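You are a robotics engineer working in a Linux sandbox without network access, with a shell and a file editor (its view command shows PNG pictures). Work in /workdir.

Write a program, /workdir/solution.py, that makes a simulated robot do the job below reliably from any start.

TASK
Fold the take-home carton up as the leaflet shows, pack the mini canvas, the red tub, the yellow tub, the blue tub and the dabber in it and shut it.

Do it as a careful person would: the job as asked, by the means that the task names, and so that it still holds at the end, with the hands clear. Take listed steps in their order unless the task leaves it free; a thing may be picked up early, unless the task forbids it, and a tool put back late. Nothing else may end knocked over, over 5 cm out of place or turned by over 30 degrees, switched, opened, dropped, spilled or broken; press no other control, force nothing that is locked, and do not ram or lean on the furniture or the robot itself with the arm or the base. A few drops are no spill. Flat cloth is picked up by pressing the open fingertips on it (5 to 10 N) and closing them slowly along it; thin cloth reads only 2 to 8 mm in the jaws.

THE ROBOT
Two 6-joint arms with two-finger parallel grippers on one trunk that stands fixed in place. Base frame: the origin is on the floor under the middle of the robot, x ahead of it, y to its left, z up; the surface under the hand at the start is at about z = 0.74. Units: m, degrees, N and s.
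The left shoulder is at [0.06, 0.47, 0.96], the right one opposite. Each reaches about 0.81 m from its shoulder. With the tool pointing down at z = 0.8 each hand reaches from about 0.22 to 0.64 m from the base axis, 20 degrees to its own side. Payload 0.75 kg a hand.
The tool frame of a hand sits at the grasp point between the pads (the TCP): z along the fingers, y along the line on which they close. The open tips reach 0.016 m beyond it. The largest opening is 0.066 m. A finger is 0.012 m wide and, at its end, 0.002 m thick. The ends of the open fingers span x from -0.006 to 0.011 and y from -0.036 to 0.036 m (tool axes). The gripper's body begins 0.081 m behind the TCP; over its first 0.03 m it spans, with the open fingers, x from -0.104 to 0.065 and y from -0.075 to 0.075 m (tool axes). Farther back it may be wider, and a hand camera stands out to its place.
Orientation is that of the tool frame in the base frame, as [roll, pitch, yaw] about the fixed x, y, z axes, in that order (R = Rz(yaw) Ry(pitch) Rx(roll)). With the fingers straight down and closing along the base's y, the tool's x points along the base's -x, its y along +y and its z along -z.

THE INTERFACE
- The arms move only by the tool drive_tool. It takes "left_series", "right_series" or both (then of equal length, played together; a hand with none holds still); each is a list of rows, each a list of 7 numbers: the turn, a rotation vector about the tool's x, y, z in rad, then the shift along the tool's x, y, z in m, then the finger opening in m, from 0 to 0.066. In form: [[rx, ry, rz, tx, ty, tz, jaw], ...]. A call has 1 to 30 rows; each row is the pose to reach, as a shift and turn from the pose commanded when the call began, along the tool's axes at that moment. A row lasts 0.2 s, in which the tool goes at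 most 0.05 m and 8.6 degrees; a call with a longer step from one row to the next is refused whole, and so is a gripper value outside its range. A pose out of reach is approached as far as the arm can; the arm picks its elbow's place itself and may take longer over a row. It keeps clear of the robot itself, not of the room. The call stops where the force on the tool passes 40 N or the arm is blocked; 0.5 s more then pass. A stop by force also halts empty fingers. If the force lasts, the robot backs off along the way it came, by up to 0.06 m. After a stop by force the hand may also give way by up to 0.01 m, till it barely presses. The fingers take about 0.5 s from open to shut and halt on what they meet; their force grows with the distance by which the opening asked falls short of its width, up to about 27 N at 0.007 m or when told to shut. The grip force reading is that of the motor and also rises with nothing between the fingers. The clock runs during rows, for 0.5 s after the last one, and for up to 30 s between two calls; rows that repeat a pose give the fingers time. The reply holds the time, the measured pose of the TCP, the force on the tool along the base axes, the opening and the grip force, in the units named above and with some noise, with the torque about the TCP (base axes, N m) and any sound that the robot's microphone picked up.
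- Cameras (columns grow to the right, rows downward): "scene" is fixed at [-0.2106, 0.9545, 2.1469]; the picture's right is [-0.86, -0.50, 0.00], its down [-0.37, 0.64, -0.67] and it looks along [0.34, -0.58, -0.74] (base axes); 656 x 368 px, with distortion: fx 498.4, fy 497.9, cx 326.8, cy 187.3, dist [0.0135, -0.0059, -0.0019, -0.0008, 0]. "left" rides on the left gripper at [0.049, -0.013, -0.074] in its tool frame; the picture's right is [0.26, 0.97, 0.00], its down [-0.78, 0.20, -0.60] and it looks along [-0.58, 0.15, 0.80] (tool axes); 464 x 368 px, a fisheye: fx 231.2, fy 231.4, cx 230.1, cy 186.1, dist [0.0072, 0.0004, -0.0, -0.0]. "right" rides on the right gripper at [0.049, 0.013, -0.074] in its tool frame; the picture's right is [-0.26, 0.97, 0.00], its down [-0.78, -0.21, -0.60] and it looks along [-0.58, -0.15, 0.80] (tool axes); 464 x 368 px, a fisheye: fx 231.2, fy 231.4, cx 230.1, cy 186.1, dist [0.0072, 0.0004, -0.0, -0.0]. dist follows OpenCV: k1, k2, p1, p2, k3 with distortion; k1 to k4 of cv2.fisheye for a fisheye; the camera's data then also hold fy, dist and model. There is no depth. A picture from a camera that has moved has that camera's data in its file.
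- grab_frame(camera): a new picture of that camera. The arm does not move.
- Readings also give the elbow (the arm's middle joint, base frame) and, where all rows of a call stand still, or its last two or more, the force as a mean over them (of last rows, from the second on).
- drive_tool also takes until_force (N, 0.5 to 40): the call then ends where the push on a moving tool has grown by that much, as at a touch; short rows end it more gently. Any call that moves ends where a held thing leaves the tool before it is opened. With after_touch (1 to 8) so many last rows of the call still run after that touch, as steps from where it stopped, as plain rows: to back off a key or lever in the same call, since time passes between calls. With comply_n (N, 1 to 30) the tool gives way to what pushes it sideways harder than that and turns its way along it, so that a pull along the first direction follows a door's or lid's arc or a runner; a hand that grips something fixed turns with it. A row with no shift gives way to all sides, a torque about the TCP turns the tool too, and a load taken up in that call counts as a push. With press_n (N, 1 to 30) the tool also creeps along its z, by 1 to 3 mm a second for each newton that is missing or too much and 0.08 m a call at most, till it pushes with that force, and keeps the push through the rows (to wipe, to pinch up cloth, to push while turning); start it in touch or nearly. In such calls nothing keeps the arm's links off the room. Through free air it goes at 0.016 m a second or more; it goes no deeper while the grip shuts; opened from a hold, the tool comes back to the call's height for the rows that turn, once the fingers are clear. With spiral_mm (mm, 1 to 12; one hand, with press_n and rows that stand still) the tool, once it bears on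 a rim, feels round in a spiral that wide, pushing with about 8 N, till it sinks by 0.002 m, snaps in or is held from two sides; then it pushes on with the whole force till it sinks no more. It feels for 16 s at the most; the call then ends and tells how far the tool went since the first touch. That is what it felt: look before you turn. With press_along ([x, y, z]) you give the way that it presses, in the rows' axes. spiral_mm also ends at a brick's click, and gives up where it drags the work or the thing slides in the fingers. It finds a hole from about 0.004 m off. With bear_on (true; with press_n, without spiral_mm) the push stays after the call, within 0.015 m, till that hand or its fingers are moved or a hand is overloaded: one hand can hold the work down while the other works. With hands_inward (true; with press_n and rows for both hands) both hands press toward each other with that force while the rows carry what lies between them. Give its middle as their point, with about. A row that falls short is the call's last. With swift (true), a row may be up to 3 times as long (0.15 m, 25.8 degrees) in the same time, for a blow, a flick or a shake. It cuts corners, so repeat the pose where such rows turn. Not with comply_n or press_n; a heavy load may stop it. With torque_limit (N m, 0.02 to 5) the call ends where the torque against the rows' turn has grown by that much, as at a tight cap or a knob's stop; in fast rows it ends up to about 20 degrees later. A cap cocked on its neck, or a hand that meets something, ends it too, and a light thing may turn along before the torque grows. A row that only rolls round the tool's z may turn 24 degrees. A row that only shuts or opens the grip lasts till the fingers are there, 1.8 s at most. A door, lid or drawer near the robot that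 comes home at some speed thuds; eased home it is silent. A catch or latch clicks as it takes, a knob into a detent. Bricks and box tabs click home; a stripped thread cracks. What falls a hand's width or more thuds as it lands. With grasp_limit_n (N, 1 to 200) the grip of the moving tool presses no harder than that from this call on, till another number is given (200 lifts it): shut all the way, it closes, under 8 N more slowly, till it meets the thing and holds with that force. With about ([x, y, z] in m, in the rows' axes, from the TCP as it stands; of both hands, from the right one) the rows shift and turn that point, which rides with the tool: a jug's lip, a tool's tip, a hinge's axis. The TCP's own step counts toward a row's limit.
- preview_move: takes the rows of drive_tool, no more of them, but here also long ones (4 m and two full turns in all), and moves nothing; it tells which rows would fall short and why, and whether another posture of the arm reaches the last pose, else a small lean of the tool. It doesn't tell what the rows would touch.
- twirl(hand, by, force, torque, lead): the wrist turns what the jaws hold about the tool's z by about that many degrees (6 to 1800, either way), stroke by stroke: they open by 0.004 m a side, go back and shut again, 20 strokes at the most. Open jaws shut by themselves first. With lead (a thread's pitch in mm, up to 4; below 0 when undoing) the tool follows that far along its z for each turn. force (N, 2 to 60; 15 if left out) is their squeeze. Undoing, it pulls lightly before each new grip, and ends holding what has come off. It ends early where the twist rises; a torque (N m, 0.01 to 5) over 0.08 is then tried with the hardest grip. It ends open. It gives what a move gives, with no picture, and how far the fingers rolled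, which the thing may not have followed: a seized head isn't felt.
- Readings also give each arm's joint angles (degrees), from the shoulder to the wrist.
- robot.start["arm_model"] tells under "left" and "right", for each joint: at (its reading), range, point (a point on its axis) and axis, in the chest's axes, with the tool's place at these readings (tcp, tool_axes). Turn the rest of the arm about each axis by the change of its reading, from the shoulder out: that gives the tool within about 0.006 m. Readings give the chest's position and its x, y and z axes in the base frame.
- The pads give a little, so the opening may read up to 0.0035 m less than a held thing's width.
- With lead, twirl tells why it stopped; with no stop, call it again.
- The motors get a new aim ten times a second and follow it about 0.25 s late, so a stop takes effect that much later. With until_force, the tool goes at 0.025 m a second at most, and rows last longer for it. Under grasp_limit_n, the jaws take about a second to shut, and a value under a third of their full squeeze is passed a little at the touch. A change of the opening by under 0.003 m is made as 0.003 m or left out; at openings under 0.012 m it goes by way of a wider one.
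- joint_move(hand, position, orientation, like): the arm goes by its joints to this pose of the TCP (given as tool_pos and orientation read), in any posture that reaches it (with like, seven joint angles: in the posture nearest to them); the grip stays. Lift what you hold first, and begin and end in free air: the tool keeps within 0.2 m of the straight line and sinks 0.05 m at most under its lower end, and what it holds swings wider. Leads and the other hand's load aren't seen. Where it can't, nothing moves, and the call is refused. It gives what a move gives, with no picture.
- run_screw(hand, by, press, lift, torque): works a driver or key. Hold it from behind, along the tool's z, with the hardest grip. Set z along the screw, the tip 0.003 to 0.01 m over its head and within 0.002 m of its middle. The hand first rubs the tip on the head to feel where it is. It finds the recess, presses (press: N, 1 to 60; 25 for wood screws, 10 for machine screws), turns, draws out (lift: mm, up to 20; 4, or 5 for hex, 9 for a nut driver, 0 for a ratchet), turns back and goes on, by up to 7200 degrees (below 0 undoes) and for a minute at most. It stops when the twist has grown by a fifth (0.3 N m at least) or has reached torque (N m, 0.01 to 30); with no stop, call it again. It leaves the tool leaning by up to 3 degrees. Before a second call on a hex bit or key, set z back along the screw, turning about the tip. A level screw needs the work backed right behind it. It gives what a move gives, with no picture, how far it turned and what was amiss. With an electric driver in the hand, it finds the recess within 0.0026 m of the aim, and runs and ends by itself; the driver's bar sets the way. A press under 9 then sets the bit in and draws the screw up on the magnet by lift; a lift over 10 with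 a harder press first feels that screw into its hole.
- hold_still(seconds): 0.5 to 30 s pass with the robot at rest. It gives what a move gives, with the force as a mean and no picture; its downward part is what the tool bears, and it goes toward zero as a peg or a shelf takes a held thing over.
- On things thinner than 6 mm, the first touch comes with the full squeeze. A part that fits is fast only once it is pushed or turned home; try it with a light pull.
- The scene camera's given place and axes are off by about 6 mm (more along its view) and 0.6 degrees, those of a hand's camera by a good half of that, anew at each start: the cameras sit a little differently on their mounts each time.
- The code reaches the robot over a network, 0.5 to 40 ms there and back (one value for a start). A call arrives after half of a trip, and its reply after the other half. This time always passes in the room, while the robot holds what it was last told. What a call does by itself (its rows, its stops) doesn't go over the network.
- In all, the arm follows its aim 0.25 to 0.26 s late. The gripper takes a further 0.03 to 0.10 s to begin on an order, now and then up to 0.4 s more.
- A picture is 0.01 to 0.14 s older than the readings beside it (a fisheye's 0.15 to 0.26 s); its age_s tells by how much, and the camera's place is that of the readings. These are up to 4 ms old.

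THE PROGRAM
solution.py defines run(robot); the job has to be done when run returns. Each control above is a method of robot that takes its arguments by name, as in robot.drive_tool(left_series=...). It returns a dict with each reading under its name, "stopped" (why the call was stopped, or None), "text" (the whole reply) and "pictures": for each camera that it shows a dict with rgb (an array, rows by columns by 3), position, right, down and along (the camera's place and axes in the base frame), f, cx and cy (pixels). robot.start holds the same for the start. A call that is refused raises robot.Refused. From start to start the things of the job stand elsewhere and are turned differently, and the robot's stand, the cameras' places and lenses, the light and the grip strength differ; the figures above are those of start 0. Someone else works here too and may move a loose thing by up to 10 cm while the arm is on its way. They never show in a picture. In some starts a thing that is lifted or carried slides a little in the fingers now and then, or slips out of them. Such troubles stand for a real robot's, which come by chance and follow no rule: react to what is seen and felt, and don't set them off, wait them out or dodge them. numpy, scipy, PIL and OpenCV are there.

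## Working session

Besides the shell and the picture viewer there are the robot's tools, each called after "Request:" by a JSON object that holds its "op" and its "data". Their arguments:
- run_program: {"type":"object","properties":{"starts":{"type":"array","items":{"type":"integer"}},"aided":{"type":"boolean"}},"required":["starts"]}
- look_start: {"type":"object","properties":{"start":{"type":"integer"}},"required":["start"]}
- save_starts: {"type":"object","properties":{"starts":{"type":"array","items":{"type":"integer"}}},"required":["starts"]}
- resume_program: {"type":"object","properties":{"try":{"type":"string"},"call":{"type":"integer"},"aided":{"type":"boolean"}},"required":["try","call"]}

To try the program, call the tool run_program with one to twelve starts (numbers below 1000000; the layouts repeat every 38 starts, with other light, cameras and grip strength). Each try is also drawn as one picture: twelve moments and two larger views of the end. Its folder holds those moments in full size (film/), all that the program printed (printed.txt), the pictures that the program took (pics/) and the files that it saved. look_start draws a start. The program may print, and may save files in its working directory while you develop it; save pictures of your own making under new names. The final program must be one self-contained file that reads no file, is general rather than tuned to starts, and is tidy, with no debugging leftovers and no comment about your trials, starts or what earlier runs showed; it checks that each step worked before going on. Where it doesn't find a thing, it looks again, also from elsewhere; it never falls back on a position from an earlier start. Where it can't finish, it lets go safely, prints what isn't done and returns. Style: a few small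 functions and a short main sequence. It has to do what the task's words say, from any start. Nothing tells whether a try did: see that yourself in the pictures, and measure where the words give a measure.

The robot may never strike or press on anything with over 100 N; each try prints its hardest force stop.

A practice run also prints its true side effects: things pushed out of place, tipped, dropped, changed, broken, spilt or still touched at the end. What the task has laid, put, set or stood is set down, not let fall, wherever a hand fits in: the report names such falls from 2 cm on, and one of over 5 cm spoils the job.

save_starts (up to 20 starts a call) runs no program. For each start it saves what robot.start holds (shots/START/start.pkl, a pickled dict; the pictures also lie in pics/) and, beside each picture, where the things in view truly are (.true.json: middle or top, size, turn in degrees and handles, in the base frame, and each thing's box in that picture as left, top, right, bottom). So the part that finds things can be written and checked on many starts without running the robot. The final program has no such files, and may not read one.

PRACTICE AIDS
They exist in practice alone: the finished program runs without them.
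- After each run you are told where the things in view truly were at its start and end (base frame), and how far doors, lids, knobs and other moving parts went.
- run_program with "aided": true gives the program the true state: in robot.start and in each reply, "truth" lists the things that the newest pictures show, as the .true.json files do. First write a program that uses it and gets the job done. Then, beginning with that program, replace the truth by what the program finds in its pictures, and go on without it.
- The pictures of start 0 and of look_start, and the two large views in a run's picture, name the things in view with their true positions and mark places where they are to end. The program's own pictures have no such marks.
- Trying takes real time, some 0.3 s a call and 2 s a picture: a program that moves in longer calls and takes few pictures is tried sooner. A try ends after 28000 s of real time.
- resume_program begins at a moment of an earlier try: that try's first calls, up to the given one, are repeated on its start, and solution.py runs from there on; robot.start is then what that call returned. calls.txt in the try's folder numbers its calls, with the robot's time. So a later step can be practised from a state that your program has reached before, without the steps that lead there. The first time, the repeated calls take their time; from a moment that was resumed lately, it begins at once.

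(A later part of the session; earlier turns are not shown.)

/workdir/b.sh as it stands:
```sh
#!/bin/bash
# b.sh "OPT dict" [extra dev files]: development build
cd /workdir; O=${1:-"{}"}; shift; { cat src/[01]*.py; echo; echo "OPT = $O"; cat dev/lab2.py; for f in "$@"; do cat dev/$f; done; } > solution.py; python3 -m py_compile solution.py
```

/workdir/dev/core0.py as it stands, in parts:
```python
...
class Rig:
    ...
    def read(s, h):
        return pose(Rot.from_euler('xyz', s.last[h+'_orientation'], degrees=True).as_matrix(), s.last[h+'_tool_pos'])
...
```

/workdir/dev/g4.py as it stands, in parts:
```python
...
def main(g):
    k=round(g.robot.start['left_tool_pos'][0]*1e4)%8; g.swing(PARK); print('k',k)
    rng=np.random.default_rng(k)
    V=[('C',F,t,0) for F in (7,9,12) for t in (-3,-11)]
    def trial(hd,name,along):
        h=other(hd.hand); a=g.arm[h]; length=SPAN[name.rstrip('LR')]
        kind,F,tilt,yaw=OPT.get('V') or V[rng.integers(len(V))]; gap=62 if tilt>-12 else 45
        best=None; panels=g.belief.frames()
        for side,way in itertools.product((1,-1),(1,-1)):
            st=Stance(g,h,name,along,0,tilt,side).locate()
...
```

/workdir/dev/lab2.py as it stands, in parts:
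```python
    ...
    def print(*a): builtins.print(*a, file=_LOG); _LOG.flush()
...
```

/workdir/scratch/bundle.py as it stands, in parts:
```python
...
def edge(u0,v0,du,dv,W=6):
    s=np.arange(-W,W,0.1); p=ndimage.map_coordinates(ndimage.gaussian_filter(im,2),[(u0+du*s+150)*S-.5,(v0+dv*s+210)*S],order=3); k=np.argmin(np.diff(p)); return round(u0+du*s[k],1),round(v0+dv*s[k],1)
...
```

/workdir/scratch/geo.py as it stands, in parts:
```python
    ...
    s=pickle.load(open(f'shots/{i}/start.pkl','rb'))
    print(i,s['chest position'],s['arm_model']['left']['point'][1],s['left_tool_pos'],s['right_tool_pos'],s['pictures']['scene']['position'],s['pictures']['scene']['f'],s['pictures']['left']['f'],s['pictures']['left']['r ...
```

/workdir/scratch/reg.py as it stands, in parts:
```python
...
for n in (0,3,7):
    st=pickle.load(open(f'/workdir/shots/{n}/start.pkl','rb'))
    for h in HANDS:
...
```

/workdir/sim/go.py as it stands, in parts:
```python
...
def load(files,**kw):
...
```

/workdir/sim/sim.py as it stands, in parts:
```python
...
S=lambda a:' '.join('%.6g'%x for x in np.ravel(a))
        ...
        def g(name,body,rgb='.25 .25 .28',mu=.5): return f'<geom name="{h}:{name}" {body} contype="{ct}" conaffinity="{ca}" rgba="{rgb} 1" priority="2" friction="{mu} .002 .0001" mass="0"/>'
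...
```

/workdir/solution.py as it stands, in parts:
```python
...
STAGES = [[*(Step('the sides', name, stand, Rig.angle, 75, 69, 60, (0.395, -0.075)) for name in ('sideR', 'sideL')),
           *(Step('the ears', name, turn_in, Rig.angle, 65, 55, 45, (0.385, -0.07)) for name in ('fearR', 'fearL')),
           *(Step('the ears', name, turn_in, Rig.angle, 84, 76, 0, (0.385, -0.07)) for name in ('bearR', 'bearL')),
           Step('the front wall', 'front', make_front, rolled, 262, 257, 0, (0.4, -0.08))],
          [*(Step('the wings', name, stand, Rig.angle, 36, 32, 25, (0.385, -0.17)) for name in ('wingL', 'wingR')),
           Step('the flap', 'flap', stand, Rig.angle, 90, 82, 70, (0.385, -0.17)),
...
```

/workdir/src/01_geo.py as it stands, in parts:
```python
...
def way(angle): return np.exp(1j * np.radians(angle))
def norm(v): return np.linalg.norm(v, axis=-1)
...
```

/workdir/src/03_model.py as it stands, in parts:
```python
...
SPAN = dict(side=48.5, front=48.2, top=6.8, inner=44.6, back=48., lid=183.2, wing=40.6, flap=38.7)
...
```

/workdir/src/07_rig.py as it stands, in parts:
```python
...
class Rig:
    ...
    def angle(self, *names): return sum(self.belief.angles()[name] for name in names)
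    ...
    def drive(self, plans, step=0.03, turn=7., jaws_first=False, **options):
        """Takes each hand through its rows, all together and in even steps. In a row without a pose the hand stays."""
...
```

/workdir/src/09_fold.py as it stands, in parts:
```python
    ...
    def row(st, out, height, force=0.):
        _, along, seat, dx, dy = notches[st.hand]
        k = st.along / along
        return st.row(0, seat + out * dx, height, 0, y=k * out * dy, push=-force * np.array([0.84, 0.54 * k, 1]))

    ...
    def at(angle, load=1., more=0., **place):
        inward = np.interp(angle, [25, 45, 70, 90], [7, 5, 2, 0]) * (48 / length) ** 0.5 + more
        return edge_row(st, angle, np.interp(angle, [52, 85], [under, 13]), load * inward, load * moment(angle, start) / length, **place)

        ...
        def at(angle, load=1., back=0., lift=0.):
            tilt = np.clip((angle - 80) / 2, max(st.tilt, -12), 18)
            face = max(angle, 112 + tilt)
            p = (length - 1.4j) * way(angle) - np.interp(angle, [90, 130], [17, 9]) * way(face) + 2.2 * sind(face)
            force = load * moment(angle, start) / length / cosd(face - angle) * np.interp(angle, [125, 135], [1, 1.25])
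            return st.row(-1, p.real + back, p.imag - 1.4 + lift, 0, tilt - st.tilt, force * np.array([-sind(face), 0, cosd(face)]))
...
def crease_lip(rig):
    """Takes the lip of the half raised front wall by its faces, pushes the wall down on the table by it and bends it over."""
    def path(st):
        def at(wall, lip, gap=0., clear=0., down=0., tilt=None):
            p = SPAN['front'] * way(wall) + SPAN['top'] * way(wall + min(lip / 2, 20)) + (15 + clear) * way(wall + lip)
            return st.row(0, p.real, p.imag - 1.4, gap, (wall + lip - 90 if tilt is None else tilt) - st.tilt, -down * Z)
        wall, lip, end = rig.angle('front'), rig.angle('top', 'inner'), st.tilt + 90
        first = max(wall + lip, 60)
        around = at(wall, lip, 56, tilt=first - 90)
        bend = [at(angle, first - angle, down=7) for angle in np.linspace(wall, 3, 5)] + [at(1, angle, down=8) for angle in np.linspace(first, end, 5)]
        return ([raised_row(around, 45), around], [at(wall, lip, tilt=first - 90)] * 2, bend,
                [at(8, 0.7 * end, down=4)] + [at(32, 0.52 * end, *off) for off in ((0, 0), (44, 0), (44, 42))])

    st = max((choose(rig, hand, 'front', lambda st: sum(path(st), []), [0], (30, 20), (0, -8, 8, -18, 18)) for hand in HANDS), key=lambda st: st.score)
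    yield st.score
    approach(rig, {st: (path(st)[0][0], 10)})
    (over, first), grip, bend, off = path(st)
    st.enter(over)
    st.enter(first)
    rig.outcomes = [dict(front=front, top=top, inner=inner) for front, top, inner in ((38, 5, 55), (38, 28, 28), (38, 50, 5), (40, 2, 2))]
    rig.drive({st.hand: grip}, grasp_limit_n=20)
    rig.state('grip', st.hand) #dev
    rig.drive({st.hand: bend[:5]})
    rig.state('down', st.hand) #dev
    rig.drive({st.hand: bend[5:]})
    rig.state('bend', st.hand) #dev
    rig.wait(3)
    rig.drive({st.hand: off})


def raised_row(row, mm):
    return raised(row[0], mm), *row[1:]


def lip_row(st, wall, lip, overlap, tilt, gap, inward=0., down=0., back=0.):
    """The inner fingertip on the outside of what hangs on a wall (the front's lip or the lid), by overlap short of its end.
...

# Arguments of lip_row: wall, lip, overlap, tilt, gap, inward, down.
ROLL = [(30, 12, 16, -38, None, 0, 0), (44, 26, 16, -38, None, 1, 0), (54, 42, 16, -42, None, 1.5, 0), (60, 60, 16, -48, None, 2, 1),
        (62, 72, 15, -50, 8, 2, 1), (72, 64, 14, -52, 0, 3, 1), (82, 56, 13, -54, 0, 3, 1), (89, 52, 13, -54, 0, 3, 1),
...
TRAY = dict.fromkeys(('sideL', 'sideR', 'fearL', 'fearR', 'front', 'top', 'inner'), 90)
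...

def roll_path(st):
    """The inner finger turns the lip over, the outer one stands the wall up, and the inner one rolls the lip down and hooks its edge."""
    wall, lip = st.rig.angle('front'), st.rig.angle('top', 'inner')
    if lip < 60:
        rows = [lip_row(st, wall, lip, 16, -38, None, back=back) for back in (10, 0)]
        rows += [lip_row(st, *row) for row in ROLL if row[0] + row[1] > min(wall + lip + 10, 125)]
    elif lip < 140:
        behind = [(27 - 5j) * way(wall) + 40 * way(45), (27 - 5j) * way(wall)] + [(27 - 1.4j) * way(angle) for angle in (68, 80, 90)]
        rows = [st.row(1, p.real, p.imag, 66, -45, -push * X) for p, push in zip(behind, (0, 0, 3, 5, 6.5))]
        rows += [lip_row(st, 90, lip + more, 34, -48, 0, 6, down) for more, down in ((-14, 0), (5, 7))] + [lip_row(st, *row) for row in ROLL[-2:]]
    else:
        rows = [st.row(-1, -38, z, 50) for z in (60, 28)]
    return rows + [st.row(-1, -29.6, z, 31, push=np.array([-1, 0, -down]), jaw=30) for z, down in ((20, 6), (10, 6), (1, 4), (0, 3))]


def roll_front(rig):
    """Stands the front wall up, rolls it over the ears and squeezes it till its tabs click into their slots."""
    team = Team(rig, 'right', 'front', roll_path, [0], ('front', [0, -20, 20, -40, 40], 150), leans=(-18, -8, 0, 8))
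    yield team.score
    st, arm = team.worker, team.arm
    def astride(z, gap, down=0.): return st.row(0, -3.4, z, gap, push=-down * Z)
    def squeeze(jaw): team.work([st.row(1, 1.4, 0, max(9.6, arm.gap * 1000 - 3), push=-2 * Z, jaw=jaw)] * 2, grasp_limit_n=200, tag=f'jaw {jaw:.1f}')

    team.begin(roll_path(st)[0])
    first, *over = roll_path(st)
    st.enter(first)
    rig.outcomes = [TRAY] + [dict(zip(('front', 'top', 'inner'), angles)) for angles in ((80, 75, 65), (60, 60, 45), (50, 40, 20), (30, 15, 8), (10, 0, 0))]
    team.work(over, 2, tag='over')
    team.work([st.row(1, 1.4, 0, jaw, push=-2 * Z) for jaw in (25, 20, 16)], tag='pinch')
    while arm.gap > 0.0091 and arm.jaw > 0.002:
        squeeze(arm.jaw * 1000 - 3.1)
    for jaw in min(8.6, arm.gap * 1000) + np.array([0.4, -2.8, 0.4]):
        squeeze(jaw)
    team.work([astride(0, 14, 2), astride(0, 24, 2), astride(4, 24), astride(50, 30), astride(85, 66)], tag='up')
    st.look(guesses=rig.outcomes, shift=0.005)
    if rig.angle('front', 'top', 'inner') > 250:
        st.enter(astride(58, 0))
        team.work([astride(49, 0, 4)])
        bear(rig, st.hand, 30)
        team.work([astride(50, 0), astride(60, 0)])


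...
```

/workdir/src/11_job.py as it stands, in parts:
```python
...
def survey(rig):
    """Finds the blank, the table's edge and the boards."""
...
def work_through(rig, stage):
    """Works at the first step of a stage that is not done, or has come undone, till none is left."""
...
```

View /workdir/scratch/a.png

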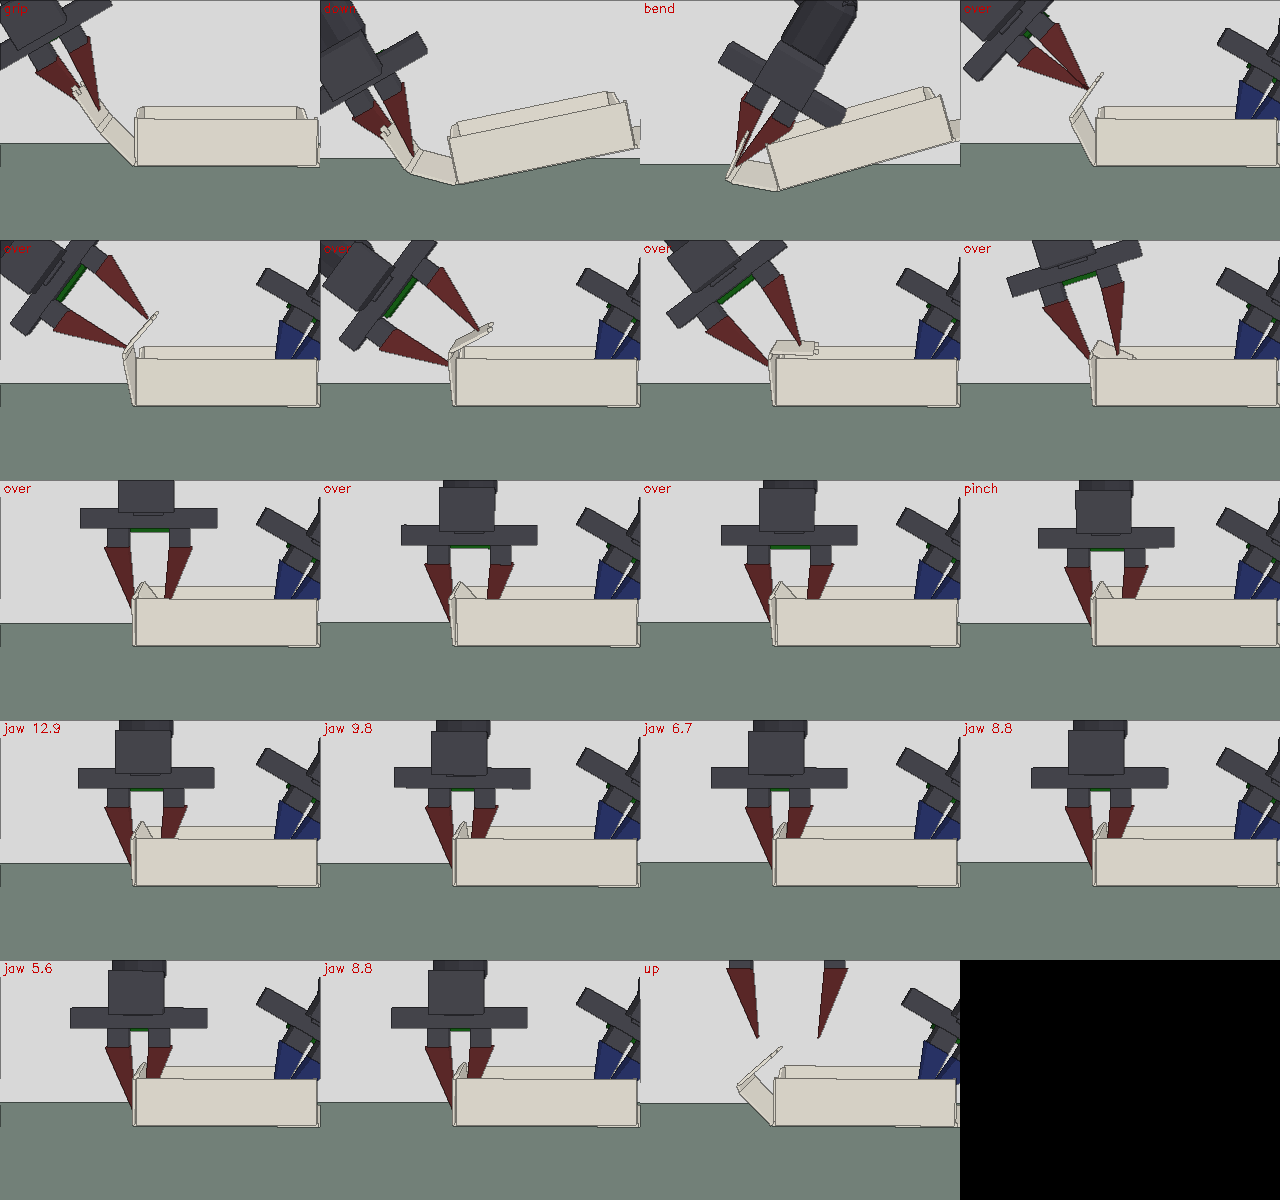

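```bash
cd /workdir; python3 - <<'E'
s=open('src/09_fold.py').read()
s=s.replace("p = SPAN['front'] * way(wall) + SPAN['top'] * way(wall + min(lip / 2, 20)) + (15 + clear) * way(wall + lip)","p = (SPAN['front'] - 2) * way(wall) + clear * way(wall + lip)")
s=s.replace("[0], (30, 20), (0, -8, 8, -18, 18))","[0], (26, 18), (0, -8, 8, -18, 18))")
s=s.replace("((38, 5, 55), (38, 28, 28), (38, 50, 5), (40, 2, 2))","((40, 52, 3), (40, 28, 20), (40, 2, 2))").replace("((0, 0), (44, 0), (44, 42))","((0, 0), (44, 0), (44, 58))")
s=s.replace("rig.drive({st.hand: grip}, grasp_limit_n=20)","rig.drive({st.hand: grip}, grasp_limit_n=14)")
s=s.replace("bend = [at(angle, first - angle, down=7) for angle in np.linspace(wall, 3, 5)] + [at(1, angle, down=8) for angle in np.linspace(first, end, 5)]","bend = [at(angle, first - angle, down=4) for angle in np.linspace(wall, 8, 5)] + [at(7, angle - 7, down=5) for angle in np.linspace(first, end, 5)]")
s=s.replace("[raised_row(around, 45), around]","[raised_row(around, 55), around]")
open('src/09_fold.py','w').write(s)
E
python3 sim/go.py - "C=(.39,-.08,0),edge=.26,off=1,mu_f=.7,mu_c=.45,fold={**PRE(),'front':45},cols=4,opts=dict(log=1,first='front',until=30,touch=1,view=dict(az=0,el=5,width=.30,at=(0,-70,40),size=(300,200)))" | cut -c1-220
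```

```text
 see 3 lr 0.92 0.92x186 0.92x392 
== mark 3 front
ACT front crease_lip 5.8
 stances front r along 0 lean -8 tilt 26 side -1 score 5.8;
 see 5 r 0.83 0.83x294 
 #8 grip | r [-4 -132  35] e[1 -2 1] F[0 -1 6] gap 0.0/14 | front=36 sideL=88 fearL=85 bearL=85 sideR=89 fearR=86 bearR=85 | [0.39, -0.074, 0.742] 0 0
       r:p>top[0,0,-1]
 #9 down | r [-6 -143  6] e[-1 -1 -2] F[1 1 7] gap 0.0/14 | front=27 back=-6 lid=-4 | [0.39, -0.085, 0.782] 0 25
       r:p>top[-1,-1,-1]
 #10 bend | r [-6 -144  4] e[-1 -2 -4] F[-3 -2 8] gap 0.0/14 | front=25 | [0.39, -0.086, 0.782] -1 25
       r:m>top[0,-1,-2]
 see 15 lr 0.91 0.92x69 0.91x241 
  -> 15 t=18 [ 0.391 -0.098] 0 front=44(44) sideL=88(88) fearL=85(85) bearL=86(85) sideR=90(89) fearR=86(86) bearR=85(85)
== mark 15 front
ACT front crease_lip 4.3
 stances front r along 0 lean 0 tilt 26 side -1 score 4.3;
 see 17 r 0.81 0.81x245 
 #20 grip | r [ 1 -131  34] e[1 -1 0] F[0 -1 6] gap 0.0/14 | front=40 back=-0 lid=0 | [0.39, -0.099, 0.741] -1 0
       
 #21 down | r [-2 -142  6] e[-1 -0 -2] F[1 1 7] gap 0.0/14 | front=26 back=-6 lid=-4 | [0.39, -0.107, 0.779] -1 23
       r:p>front[0,-1,-2]
 #22 bend | r [-3 -144  3] e[-3 -1 -4] F[-4 -2 8] gap 0.0/14 | | [0.39, -0.11, 0.782] -1 25
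       r:m>front[1,-1,-2]
 see 27 lr 0.91 0.89x48 0.91x201 
  -> 27 t=34 [ 0.391 -0.12 ] -1
== mark 27 end
wall 8.3 peak 16
```

View /workdir/scratch/a.png

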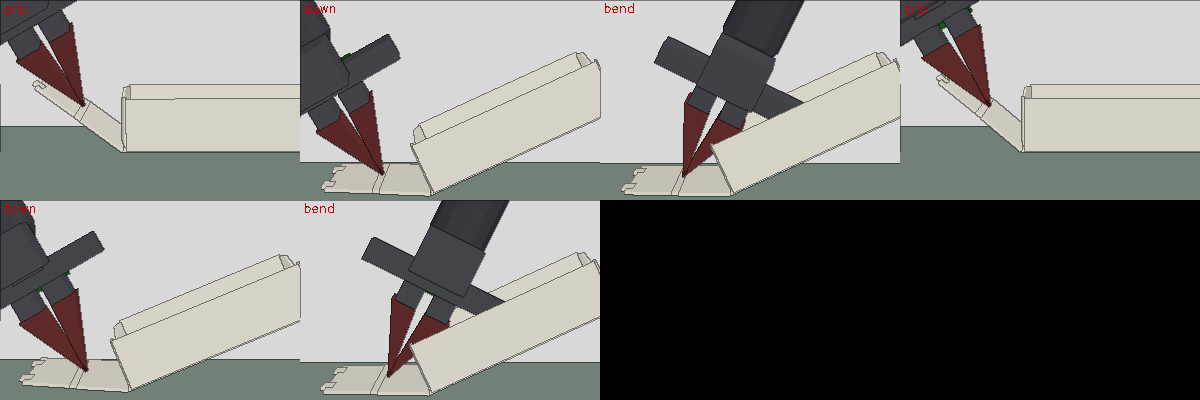

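```bash
cd /workdir; python3 - <<'E'
s=open('src/09_fold.py').read()
s=s.replace("        around = at(wall, lip, 56, tilt=first - 90)\n","        around = [at(wall, lip, 50, clear, tilt=first - 90) for clear in (64, 0)]\n")
s=s.replace("[raised_row(around, 55), around]","around")
open('src/09_fold.py','w').write(s)
E
python3 sim/go.py - "C=(.39,-.08,0),edge=.26,off=1,mu_f=.7,mu_c=.45,fold={**PRE(),'front':45},cols=4,opts=dict(log=1,first='front',until=30,touch=1,view=dict(az=0,el=5,width=.30,at=(0,-70,40),size=(300,200)))" | cut -c1-220
```

```text
 see 3 lr 0.92 0.92x186 0.92x392 
== mark 3 front
ACT front crease_lip 5.7
 stances front r along 0 lean -8 tilt 26 side -1 score 5.7;
 see 5 r 0.75 0.75x268 
 #8 grip | r [-6 -129  35] e[-1 1 0] F[-4 -4 7] gap 3.0/14 | front=46 top=8 sideL=88 fearL=85 bearL=85 sideR=89 fearR=86 bearR=85 | [0.39, -0.08, 0.741] 0 0
       r:p>front[0,-10,-11] r:m>front[0,3,0] r:m>top[0,6,4] r:m>inner[0,3,3]
 #9 down | r [-6 -143  11] e[-1 -0 3] F[-1 -1 12] gap 5.0/14 | front=24 top=37 inner=4 back=-6 lid=-4 | [0.39, -0.082, 0.761] 0 12
       r:p>front[1,-11,-16] r:m>top[0,8,9] r:m>inner[0,2,0]
 #10 bend | r [-5 -143  10] e[-0 -1 2] F[-3 -3 12] gap 3.2/14 | top=96 inner=8 | [0.392, -0.084, 0.771] -1 18
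       r:p>front[2,-1,-15] r:p>top[1,-14,19] r:m>top[-2,10,-7] r:m>inner[-1,1,-3]
 see 15 lr 0.96 0.92x83 0.96x222 front+4 top-21 inner+16
WRONG 15 {'top': -21}
  -> 15 t=18 [ 0.393 -0.08 ] -1 front=49(45) top=31(52) inner=16(0) sideL=88(88) fearL=85(85) bearL=86(85) sideR=87(89) fearR=86(86) bearR=84(85)
== mark 15 front
 here -0.8; (0,0,0) -0.8 (-1,0,0) -0.8 (0,-1,0) -0.8 (0,0,-1) -0.8 (0,0,1) -0.8 (0,1,0) -0.8 (-1,1,0) -0.8 (0,1,-1) -0.8 (0,1,1) -0.8 (1,1,0) -0.7
ACT front roll_front -0.8
 stances front r along 0 lean 0 tilt 0 side -1 score -0.8; front l along 0 lean 0 tilt 30 side -1 score 9.1;
 see 18 rl 0.86 0.78x191 0.86x365 top-15 inner+12
 see 22 r 0.79 0.79x181 top-14 inner+12
 #24 over | r [-2 -106  75] e[-1 1 -1] F[1 -1 5] gap 0.0/17 | hold 23 | front=58 top=61 inner=2 back=0 lid=-0 | [0.393, -0.079, 0.741] -1 0
       l:m>base[2,-3,-16] r:m>inner[0,1,0]
 #25 over | r [-2 -96 69] e[-2 4 8] F[-7 -9 13] gap 38.0/0 | hold 23 | front=74 inner=0 fearL=88 fearR=88 | [0.393, -0.079, 0.741] -1 0
       l:m>base[2,-3,-16] r:m>top[2,4,-7]
 #26 over | r [-2 -79 74] e[-1 5 16] F[-12 -14 24] gap 45.9/0 | hold 23 | front=91 top=73 fearL=92 fearR=90 | [0.393, -0.079, 0.741] -1 0
       l:m>base[1,-3,-15] r:m>top[7,9,-19] front>fearL[-1,4,0] front>fearR[0,4,0] top>fearL[-1,0,-3] top>fearR[0,0,-1]
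 #27 over | r [-1 -76 66] e[-0 7 16] F[-5 -3 14] gap 37.1/0 | hold 22 | top=87 | [0.393, -0.079, 0.741] -1 0
       l:m>base[1,-2,-16] r:m>top[5,4,-21] front>fearL[-1,2,0] front>fearR[0,2,0] top>fearL[-1,0,-1] top>fearR[0,0,-1]
 #28 over | r [1 -76 56] e[1 10 11] F[-11 -7 33] gap 26.2/0 | hold 22 | front=88 top=95 inner=6 sideL=90 | [0.393, -0.079, 0.741] -1 0
       l:m>base[2,-2,-16] r:m>inner[7,2,-28] top>fearL[-1,1,-7] top>fearR[0,1,-7] inner>fearL[-1,0,-4]
   !! 29 force
UPSET 29 force
 see 36 lr 0.93 0.92x189 0.93x382 top-15 inner+11
  -> 36 t=39 [ 0.391 -0.073] -2 top=37(52) inner=11(0)
== mark 36 end
wall 22.8 peak 41
```

View /workdir/scratch/a.png

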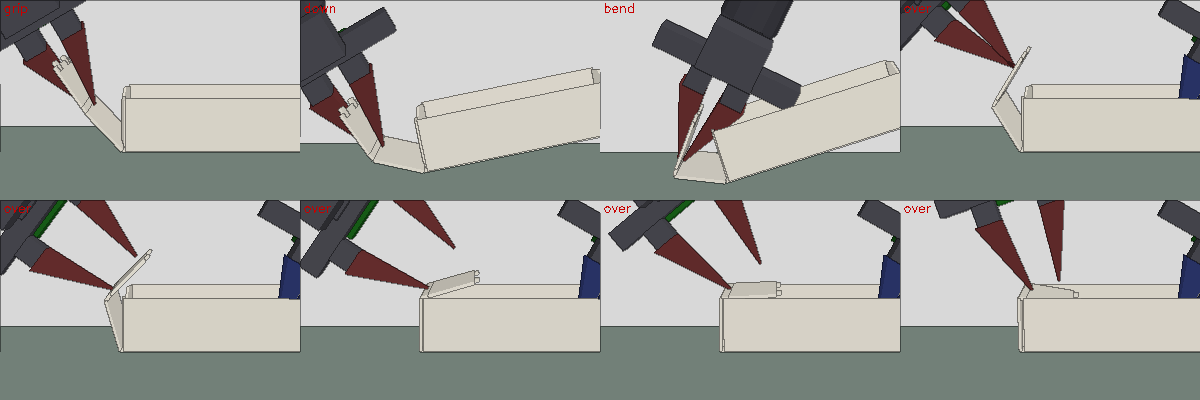

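```bash
cd /workdir; python3 - <<'E'
s=open('src/09_fold.py').read()
s=s.replace("((40, 52, 3), (40, 28, 20), (40, 2, 2))","((42, 52, 2), (42, 30, 2), (42, 2, 2))")
a=s.index('# Arguments of lip_row: wall'); b=s.index('RAISE = ')
s=s[:a]+'''# Arguments of lip_row: wall, lip, overlap, tilt, gap, inward, down.
'''+s[b:]
a=s.index('def roll_path'); b=s.index('def roll_front')
s=s[:a]+'''def roll_path(st):
    """The inner finger turns the lip over, the outer one stands the wall up, and the inner one rolls the lip down and hooks its edge."""
    def at(wall, lip, gap, load=1., back=0.):
        overlap, tilt, inward, down = (np.interp(wall + lip, [100, 148, 170, 197, 215], column)
                                       for column in ([19, 19, 21, 25, 17], [-42, -50, -38, -18, -6], [1, 3, 0, 0, 1], [0, 1.5, 4, 7, 6]))
        return lip_row(st, wall, lip, overlap, tilt, gap, load * inward, load * down, back)

    wall, lip = st.rig.angle('front'), st.rig.angle('top', 'inner')
    if lip < 135:
        rows = [at(wall, lip, 30, 0, back) for back in (-12j * way(wall + lip), 0)]
        rows += [at(angle, lip + more, gap) for angle, more, gap in ((58, 8, 24), (68, 16, 14), (75, 18, 6), (82, 16, 0), (88, 14, 0)) if angle > wall]
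        rows += [at(89, angle, 0) for angle in (66, 80, 93, 108, 125) if angle > lip + 18]
    else:
        rows = [st.row(-1, -38, z, 50) for z in (60, 28)]
    return rows + [st.row(-1, -29.6, z, 31, push=np.array([-1, 0, -down]), jaw=30) for z, down in ((20, 6), (10, 6), (1, 4), (0, 3))]


'''+s[b:]
open('src/09_fold.py','w').write(s)
E
python3 sim/go.py - "C=(.39,-.08,0),edge=.26,off=1,mu_f=.7,mu_c=.45,fold={**PRE(),'front':45,'top':52},cols=4,opts=dict(log=1,first='front',until=10,touch=1,view=dict(az=0,el=5,width=.25,at=(0,-70,40),size=(260,180)))" | cut -c1-220
```

```text
 see 3 lr 0.93 0.92x186 0.93x341 
== mark 3 front
 here 0.2; (0,0,0) 0.2 (-1,0,0) 0.2 (0,-1,0) 0.2 (0,0,-1) 0.1 (0,0,1) 0.2 (-1,0,1) 0.2 (0,-1,1) 0.2 (0,1,1) 0.2 (0,1,0) 0.2 (-1,1,1) 0.2
ACT front roll_front 0.2
 stances front r along 0 lean 0 tilt 0 side -1 score 0.2; front l along 0 lean 0 tilt 30 side -1 score 9.2;
 see 6 rl 0.79 0.63x159 0.79x327 
 see 10 r 0.60 0.60x146 
 see 10 r 0.60 0.60x146 
 #12 over | r [-2 -126  53] e[-2 2 -0] F[-4 -6 7] gap 51.7/0 | hold 23 | front=56 top=59 sideL=88 fearL=86 bearL=85 sideR=89 fearR=87 bearR=85 | [0.391, -0.081, 0.741] 0 0
       l:m>base[2,-3,-14] r:p>inner[0,1,0]
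 #13 over | r [-2 -98 52] e[-2 1 -1] F[-5 -7 7] gap 41.9/0 | hold 23 | front=73 top=66 inner=3 fearL=88 | [0.391, -0.081, 0.741] 0 0
       l:m>base[2,-4,-14] r:p>inner[0,1,0]
 #14 over | r [-1 -88 52] e[-1 -2 -1] F[-1 -2 -4] gap 38.5/1 | hold 22 | front=80 fearR=89 | [0.391, -0.081, 0.741] 0 0
       l:m>base[1,-3,-14] r:p>inner[1,0,-2] r:m>front[1,2,-1]
 #15 over | r [-0 -87 45] e[0 -3 -2] F[-0 0 -3] gap 32.1/0 | hold 22 | top=88 inner=8 | [0.391, -0.081, 0.741] 0 0
       l:m>base[1,-2,-14] r:p>inner[1,1,-4]
 #16 over | r [1 -81 40] e[1 2 3] F[-5 -5 13] gap 30.7/0 | hold 21 | front=88 top=95 inner=18 sideL=90 fearL=90 | [0.391, -0.081, 0.741] 0 0
       l:m>base[2,-3,-16] r:p>inner[1,1,-7] r:m>front[0,1,0] top>fearL[0,1,-3] top>fearR[0,1,-3] inner>fearL[0,0,-2] inner>fearR[0,0,-2]
 #17 over | r [1 -80 12] e[1 2 -1] F[-3 -3 11] gap 30.4/2 | hold 20 | inner=57 | [0.391, -0.081, 0.741] 0 0
       l:m>base[2,-4,-17] r:p>inner[0,-2,-3] r:m>front[0,2,-1] top>fearL[0,0,-3] top>fearR[0,0,-3] inner>fearL[0,-1,-1] inner>fearR[0,-1,-1]
 #18 over | r [1 -80  4] e[1 2 1] F[-2 -2 8] gap 30.8/3 | hold 20 | top=92 | [0.391, -0.081, 0.741] 0 0
       l:m>base[1,-2,-13] r:p>inner[0,-4,0] r:m>front[0,3,-2] inner>fearL[0,-2,-2] inner>fearR[0,-2,-2]
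 #19 pinch | r [1 -86  3] e[1 3 0] F[5 6 -7] gap 18.9/11 | hold 19 | top=82 inner=85 | [0.391, -0.082, 0.741] 0 0
       l:m>base[1,-2,-13] r:p>base[0,-2,-2] r:p>inner[0,-11,1] r:m>front[-1,10,0] base>inner[0,4,8] inner>fearL[0,-4,0] inner>fearR[0,-4,0]
 #20 jaw 12.9 | r [1 -88  3] e[1 2 0] F[4 5 -6] gap 16.4/14 | hold 19 | top=76 inner=94 | [0.391, -0.082, 0.741] 0 0
       l:m>base[1,-2,-13] r:p>base[0,-2,-4] r:p>inner[0,-11,1] r:m>front[0,13,0] base>inner[0,5,10] inner>fearL[0,-4,0] inner>fearR[0,-4,0]
 #21 jaw 9.8 | r [1 -89  3] e[1 2 0] F[4 5 -6] gap 13.4/14 | hold 19 | top=72 inner=102 | [0.391, -0.082, 0.741] 0 0
       l:m>base[1,-1,-13] r:p>base[0,-2,-3] r:p>inner[0,-12,1] r:m>front[0,13,0] base>inner[0,6,13] inner>fearL[0,-4,0] inner>fearR[0,-4,0]
 #22 jaw 6.7 | r [1 -91  3] e[1 2 0] F[4 5 -6] gap 9.8/12 | hold 19 | top=70 inner=108 | [0.391, -0.082, 0.741] 0 0
       l:m>base[1,-1,-13] r:p>base[0,-2,-2] r:p>inner[0,-11,1] r:m>front[0,11,0] base>inner[0,5,14] inner>fearL[0,-4,0] inner>fearR[0,-4,0]
 #23 jaw 3.6 | r [1 -92  3] e[1 1 0] F[4 5 -6] gap 7.9/17 | hold 19 | top=76 inner=105 | [0.391, -0.082, 0.741] 0 0
       l:m>base[1,-1,-13] r:p>base[0,-1,-4] r:p>inner[0,-16,13] r:m>front[0,16,-11] base>inner[0,11,-2] inner>fearL[0,-4,0] inner>fearR[0,-4,0]
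   !! 24 heard: click, click
 #24 jaw 8.3 | r [1 -92  3] e[1 2 1] F[4 5 -6] gap 8.6/1 | hold 19 | front=90 top=91 inner=91 | [0.391, -0.082, 0.741] 0 0
       l:m>base[1,-1,-14] r:p>inner[0,-2,0] inner>fearL[0,-1,0] inner>fearR[0,-1,0]
 #25 jaw 5.1 | r [1 -92  3] e[1 1 0] F[4 5 -6] gap 8.2/12 | hold 19 | | [0.391, -0.082, 0.741] 0 0
       l:m>base[1,-1,-14] r:p>inner[0,-13,1] r:m>front[0,11,0] base>inner[0,6,0] inner>fearL[0,-3,0] inner>fearR[0,-3,0]
 #26 jaw 8.3 | r [1 -92  3] e[1 2 0] F[4 5 -6] gap 8.6/1 | hold 19 | | [0.391, -0.082, 0.741] 0 0
       l:m>base[1,-1,-13] r:p>inner[0,-2,0] inner>fearL[0,-1,0] inner>fearR[0,-1,0]
 #27 up | r [1 -94 88] e[1 -1 0] F[0 1 -7] gap 66.0/0 | hold 19 | | [0.391, -0.082, 0.741] 0 0
       l:m>base[1,-1,-14]
 see 28 r 0.85 0.85x73 
 see 39 lr 0.92 0.95x140 0.92x220 
  -> 39 t=35 [ 0.391 -0.084] 0 front=90(90) top=88(90) inner=92(90) sideL=90(90) fearL=90(90) bearL=86(85) sideR=90(90) fearR=90(90) bearR=86(85)
DONE 0 35
== mark 39 end
wall 16.7 peak 26
```

View /workdir/scratch/a.png

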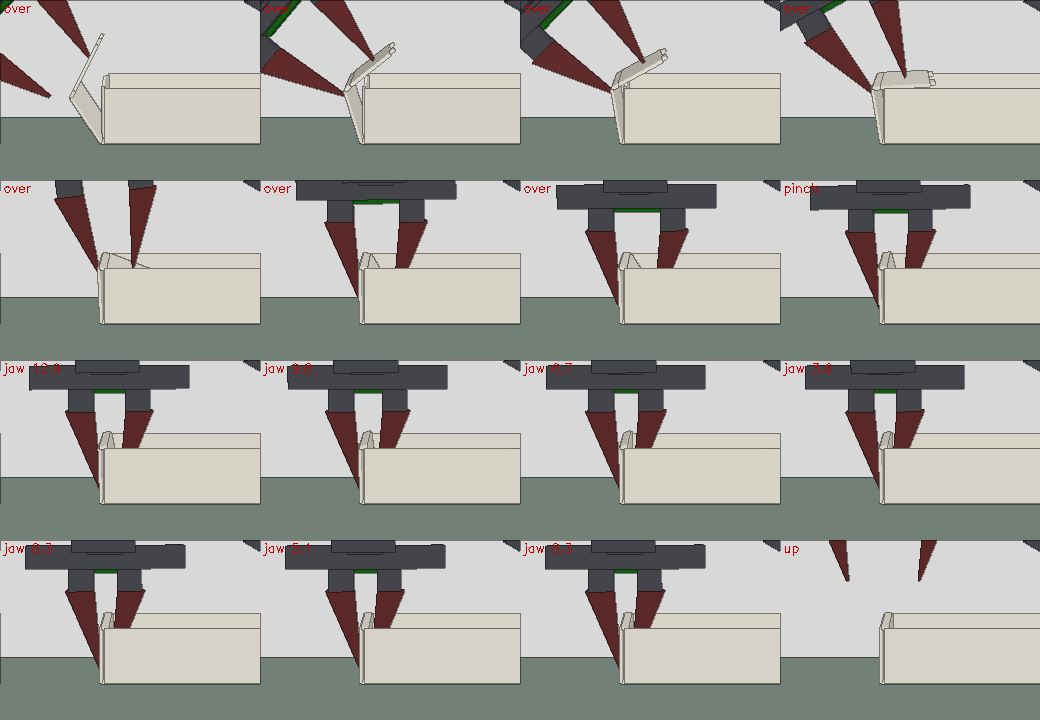

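```bash
cd /workdir; python3 - <<'E'
s=open('src/09_fold.py').read()
s=s.replace("[-42, -50, -38, -18, -6]","[-44, -56, -42, -18, -6]").replace("150), leans=(-18, -8, 0, 8))","150), later=TRAY, leans=(-18, -8, 0, 8))")
s=s.replace("((58, 8, 24), (68, 16, 14), (75, 18, 6), (82, 16, 0), (88, 14, 0))","((58, 8, 26), (68, 16, 18), (76, 20, 9), (83, 16, 0), (88, 14, 0))")
open('src/09_fold.py','w').write(s)
E
time GREP='^(UPSET|WRONG|GAVEUP|ERROR|ACT)|Error|!!' python3 sim/batch.py - "C=(.39,-.08,0),edge=.26,off=1,mu_f=.7,mu_c=.45,opts=dict(log=1,first='front',until=10,touch=1)" "mu_f=.3,seed=1,fold={**PRE(),'front':45,'top':52}" "mu_f=1,seed=2,fold={**PRE(),'front':45,'top':52}" "mu_f=.4,seed=3,fold={**PRE(),'front':38,'top':44}" "mu_f=.9,seed=4,fold={**PRE(),'front':52,'top':44}" "mu_f=.5,seed=5,fold={**PRE(),'front':50,'top':66}" "seed=6,fold={**E(74,72),'front':45,'top':55}" "seed=7,fold={**PRE(),'front':48,'top':50,'inner':45}" "seed=8,C=(.42,-.1,20),fold={**E(80,95),'front':45,'top':55}"
```

```text
--0 mu_f=.3,seed=1,fold={**PRE(),'front':45,'top':52}: t=33 at [ 0.39 -0.08] 0 peak 27 front=90 top=90 inner=90 sideL=90 fearL=90 bearL=85 sideR=90 fearR=90 bearR=85
   ACT front roll_front 9.2
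      !! 22 heard: click, click
--1 mu_f=1,seed=2,fold={**PRE(),'front':45,'top':52}: t=35 at [ 0.391 -0.082] 0 peak 27 front=90 top=90 inner=90 sideL=90 fearL=90 bearL=85 sideR=90 fearR=90 bearR=85
   ACT front roll_front 9.2
      !! 24 heard: click, click
--2 mu_f=.4,seed=3,fold={**PRE(),'front':38,'top':44}: t=37 at [ 0.391 -0.081] 0 peak 26 front=90 top=90 inner=90 sideL=90 fearL=90 bearL=85 sideR=90 fearR=90 bearR=85
   ACT front roll_front 9.2
      !! 27 heard: click, click
--3 mu_f=.9,seed=4,fold={**PRE(),'front':52,'top':44}: t=35 at [ 0.391 -0.082] 0 peak 26 front=90 top=90 inner=90 sideL=90 fearL=90 bearL=85 sideR=90 fearR=90 bearR=85
   ACT front roll_front 9.3
      !! 25 heard: click, click
--4 mu_f=.5,seed=5,fold={**PRE(),'front':50,'top':66}: t=35 at [ 0.391 -0.081] 0 peak 26 front=90 top=90 inner=90 sideL=90 fearL=90 bearL=85 sideR=90 fearR=90 bearR=85
   ACT front roll_front 9.2
      !! 24 heard: click, click
--5 seed=6,fold={**E(74,72),'front':45,'top':55}: t=36 at [ 0.391 -0.081] -0 peak 37 front=90 top=90 inner=90 sideL=90 fearL=90 bearL=72 sideR=90 fearR=90 bearR=72
   ACT front roll_front 8.5
      !! 25 heard: click, click
--6 seed=7,fold={**PRE(),'front':48,'top':50,'inner':45}: t=34 at [ 0.391 -0.082] 0 peak 26 front=90 top=90 inner=90 sideL=90 fearL=90 bearL=85 sideR=90 fearR=90 bearR=85
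   ACT front roll_front 9.2
      !! 23 heard: click, click
--7 seed=8,C=(.42,-.1,20),fold={**E(80,95),'front':45,'top':55}: t=22 at [ 0.419 -0.095] 20 peak 45 front=45 top=55 sideL=80 fearL=95 bearL=95 sideR=80 fearR=95 bearR=95
   ACT front roll_front 10.0
      !! 18 force
   UPSET 18 force
real	0m39.337s
user	1m14.670s
sys	0m2.443s
```

```bash
cd /workdir; cut -c1-200 scratch/batch7.txt | sed -n 5,24p; cut -c1-200 scratch/batch5.txt | sed -n 7,22p
```

```text
 see 6 rl 0.78 0.62x154 0.78x335 
 see 10 r 0.56 0.56x141 
 see 10 r 0.56 0.56x141 
 #12 over | r [-1 -122  50] e[-1 6 -0] F[1 -1 4] gap 54.5/0 | hold 23 | front=58 top=65 inner=2 sideL=80 fearL=95 bearL=95 sideR=80 fearR=95 bearR=95 | [0.421, -0.102, 0.741] 20 0
       l:m>base[1,-4,-14] r:p>inner[-1,1,0]
 #13 over | r [-2 -97 48] e[-1 1 -1] F[0 -2 5] gap 47.7/0 | hold 23 | front=73 top=72 | [0.421, -0.102, 0.741] 20 0
       l:m>base[1,-4,-13] r:p>inner[0,1,-1]
 #14 over | r [-1 -92 48] e[-1 -6 -2] F[5 -1 -5] gap 42.2/2 | hold 22 | front=77 top=75 inner=4 | [0.421, -0.102, 0.741] 20 0
       l:m>base[1,-3,-13] r:p>inner[1,0,-2] r:m>front[1,3,0]
 #15 over | r [-1 -89 45] e[-1 -5 -1] F[1 -0 -1] gap 32.9/1 | hold 21 | front=82 top=87 inner=7 sideL=87 fearL=105 sideR=87 fearR=105 | [0.421, -0.102, 0.741] 20 0
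       l:m>base[1,-2,-13] r:p>inner[0,1,-5] inner>fearL[0,0,-1] inner>fearR[0,0,-1]
 #16 over | r [0 -90 48] e[1 -7 11] F[-11 -6 19] gap 30.2/0 | hold 22 | top=92 inner=10 sideL=91 sideR=91 | [0.421, -0.101, 0.741] 20 0
       l:m>base[1,-2,-13] r:p>inner[6,5,-15] inner>sideL[-6,2,0] inner>fearL[0,0,-7] inner>sideR[6,2,0] inner>fearR[0,0,-7]
 #17 over | r [1 -89 49] e[1 -7 37] F[-21 -9 39] gap 29.0/0 | hold 21 | front=84 top=90 inner=13 | [0.421, -0.101, 0.741] 20 0
       l:m>base[1,-3,-13] r:p>inner[15,8,-35] inner>sideL[-17,4,2] inner>fearL[0,0,-22] inner>sideR[17,4,2] inner>fearR[0,0,-22]
   !! 18 force
UPSET 18 force
 see 25 lr 0.94 0.93x182 0.94x389 
  -> 25 t=22 [ 0.418 -0.095] 20 front=45(45) top=56(55) sideL=81(80) fearL=97(95) bearL=96(95) sideR=80(80) fearR=98(95) bearR=95(95)
== mark 25 end
 #13 over | r [-1 -126  51] e[-1 2 -0] F[-4 -6 7] gap 54.0/0 | hold 24 | front=57 top=63 inner=2 sideL=73 fearL=77 bearL=72 sideR=73 fearR=77 bearR=72 | [0.39, -0.081, 0.741] 0 0
       l:m>base[1,-3,-18] r:p>inner[0,1,0]
 #14 over | r [-1 -98 48] e[-1 0 -1] F[-5 -7 7] gap 48.0/0 | hold 24 | front=74 top=71 inner=4 fearL=93 fearR=93 | [0.39, -0.081, 0.741] 0 0
       l:m>base[1,-3,-18] r:p>inner[0,2,-1]
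 #15 over | r [-1 -90 49] e[-1 -5 -1] F[-2 -4 -3] gap 42.8/2 | hold 24 | front=82 top=69 sideL=77 fearL=101 sideR=77 fearR=101 | [0.39, -0.081, 0.741] 0 0
       l:m>base[1,-3,-18] r:p>inner[0,0,-2] r:m>front[2,5,-2]
 #16 over | r [0 -86 45] e[0 -2 -1] F[-0 -1 -2] gap 32.8/0 | hold 23 | front=89 top=81 inner=6 sideL=87 fearL=110 sideR=87 fearR=110 | [0.39, -0.081, 0.741] 0 0
       l:m>base[1,-2,-18] r:p>inner[1,2,-5] inner>fearL[-1,0,-2] inner>fearR[1,0,-2]
 #17 over | r [2 -86 47] e[2 -3 10] F[-8 -10 21] gap 30.3/0 | hold 23 | top=87 inner=13 sideL=90 fearL=103 sideR=90 fearR=103 | [0.39, -0.08, 0.741] 0 0
       l:m>base[1,-3,-19] r:p>inner[3,6,-15] r:m>front[0,1,0] top>sideL[-7,2,1] top>sideR[7,2,1] inner>sideL[-2,1,0] inner>fearL[0,1,-12] inner>sideR[2,1,0] inner>fearR[0,1,-12]
 #18 over | r [4 -84 16] e[4 -2 3] F[-2 -5 12] gap 30.9/4 | hold 23 | top=94 inner=56 fearL=90 fearR=90 | [0.39, -0.08, 0.741] 0 0
       l:m>base[2,-5,-23] r:p>inner[0,-2,-4] r:m>front[0,5,-4] front>fearR[0,1,0] top>fearL[-1,0,-5] top>fearR[1,-1,-6]
 #19 over | r [3 -84  5] e[3 -2 2] F[1 -4 10] gap 31.3/5 | hold 23 | top=92 | [0.391, -0.08, 0.741] 0 0
       l:m>base[1,-2,-18] r:p>inner[0,-3,-1] r:m>front[-1,7,-4] top>fearL[-1,0,-2] top>fearR[1,0,-3] inner>fearL[0,-2,-2] inner>fearR[1,-2,-2]
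 #20 pinch | r [3 -90  4] e[3 -0 1] F[5 5 -5] gap 19.5/14 | hold 22 | top=83 inner=83 | [0.39, -0.08, 0.741] 0 0
       l:m>base[1,-1,-17] r:p>base[0,-3,-4] r:p>inner[0,-11,1] r:m>front[-1,13,0] base>inner[0,4,8] inner>fearL[0,-4,0] inner>fearR[0,-4,0]
```

```bash
cd /workdir; python3 - <<'E'
import pickle
T={n:[round(x,2) for x in pickle.load(open(f'shots/{n}/start.pkl','rb'))['left_tool_pos']+pickle.load(open(f'shots/{n}/start.pkl','rb'))['right_tool_pos']] for n in range(20)}
open('dev/which.py','w').write(f"STARTS={T}\ndef which(g): return min(STARTS,key=lambda n:norm(np.subtract(STARTS[n],[*g.robot.start['left_tool_pos'],*g.robot.start['right_tool_pos']])))\n")
print(T)
E
cat > dev/t_start.py <<'E'
def main(g):
    n = which(g); survey(g); S = {(x.what, x.name): x for st in STAGES for x in st}
    sides = [S['the sides', 'sideR'], S['the sides', 'sideL']]; wings = [S['the wings', 'wingL'], S['the wings', 'wingR']]; flap = S['the flap', 'flap']
    front = S['the front wall', 'front']._replace(progress=lambda g, n: g.angle('top', 'inner'), aim=40, least=36, keep=0)
    steps = [sides, sides[::-1], wings, [front, flap]][n % 4]
    STAGES[0] += steps; work_through(g, steps); print('FINISHED')
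E
./b.sh "dict(log=1,until=125,mend=1)" which.py t_start.py; python3 sim/go.py which,t_start "**layout(3),off=1,mu_f=.7,mu_c=.45,opts=dict(log=0,until=20)" | tail -5
```

```text
{0: [0.28, 0.07, 1.06, 0.4, -0.26, 1.04], 1: [0.32, 0.14, 1.03, 0.38, -0.18, 1.0], 2: [0.35, 0.23, 1.07, 0.34, -0.09, 1.0], 3: [0.33, 0.11, 0.97, 0.4, -0.23, 0.98], 4: [0.33, 0.12, 1.0, 0.33, -0.13, 1.01], 5: [0.34, 0.11, 1.0, 0.37, -0.19, 1.03], 6: [0.36, 0.21, 0.98, 0.34, -0.1, 0.98], 7: [0.31, 0.17, 1.05, 0.35, -0.06, 1.0], 8: [0.35, 0.23, 1.07, 0.33, -0.12, 1.03], 9: [0.31, 0.17, 1.07, 0.39, -0.14, 0.97], 10: [0.37, 0.2, 1.0, 0.32, -0.15, 1.04], 11: [0.33, 0.13, 1.0, 0.31, -0.16, 1.07], 12: [0.33, 0.12, 0.99, 0.32, -0.15, 1.05], 13: [0.34, 0.1, 1.02, 0.33, -0.13, 1.03], 14: [0.36, 0.21, 1.05, 0.33, -0.14, 1.02], 15: [0.34, 0.24, 1.03, 0.34, -0.08, 0.97], 16: [0.33, 0.12, 1.04, 0.36, -0.21, 0.97], 17: [0.48, 0.35, 0.96, 0.33, -0.11, 0.99], 18: [0.32, 0.15, 1.06, 0.28, -0.08, 1.06], 19: [0.32, 0.16, 1.06, 0.34, -0.08, 1.02]}
 see 16 r 0.81 0.81x94 
 see 25 lr 0.92 0.93x180 0.92x311 top-4
  -> 25 t=20 [ 0.48  -0.112] -6
== mark 25 end
wall 7.8 peak 27
```

```bash
cd /workdir; grep -h -B3 "robot's body" runs/038_start4/log.txt | cut -c1-220 | head -14; grep -h -B3 "robot's body" runs/038_start16/log.txt | cut -c1-220| head -8; grep -l "robot's body" runs/*/log.txt; grep -h -o "would [a-z' ]*" runs/*/log.txt runs/*/printed.txt 2>/dev/null| sort | uniq -c
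```

```text
 here -2.3; (0,0,1) -3.4 (-1,0,1) -10.4 (0,-1,1) -3.4 (-1,-1,1) -10.4 (1,-1,1) -2.3 (1,-2,1) -2.3 (0,-2,1) -3.4 (1,-2,0) -0.9 (0,-2,0) -2.2 (1,-3,0) -0.9
ACT bearL fold_ear -2.3
 stances sideL l along 93 lean 18 tilt 0 side 1 score -2.3; sideL r along -33 lean -30 tilt 0 side -1 score 6.8;
   !! 175 left hand out of reach: row 5 (row 5: the arm would meet the robot's body; short by 0.005 m and 0.0 degrees)
 here -3.6; (0,-2,2) -0.5 (-1,-2,2) -0.5 (0,-3,2) -0.5 (0,-2,3) -0.5 (0,-1,3) -0.5 (-1,-3,2) -0.5 (-1,-2,3) -0.5 (1,-3,2) -0.5 (1,-2,3) -0.5 (0,-3,3) -0.5
MOVE slide [ 0.404 -0.115] 20
 stances front r along 95 lean 15 tilt 0 side -1 score 13.0; back l along -104 lean 0 tilt 0 side 1 score -4.5;
   !! 118 left hand out of reach: row 7 (row 7: the arm would meet the robot's body; short by 0.042 m and 1.0 degrees)
--
 stances sideL r along -50 lean 0 tilt -7 side 1 score -1.4; sideR l along 55 lean -30 tilt 0 side -1 score 11.4;
 see 127 rl 0.87 0.82x217 0.87x393 inner+4
 see 130 r 0.48 0.48x215 inner+4
runs/005_start15/log.txt
runs/012_start15/log.txt
runs/016_start3/log.txt
runs/023_start15/log.txt
runs/027_start11/log.txt
runs/027_start8/log.txt
runs/028_start8/log.txt
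runs/030_start11/log.txt
runs/030_start15/log.txt
runs/031_start18/log.txt
runs/031_start8/log.txt
runs/032_start14/log.txt
runs/038_start16/log.txt
runs/038_start4/log.txt
     12 would fall short
      1 would fall short'
     23 would meet the other arm
     32 would meet the robot's body
```

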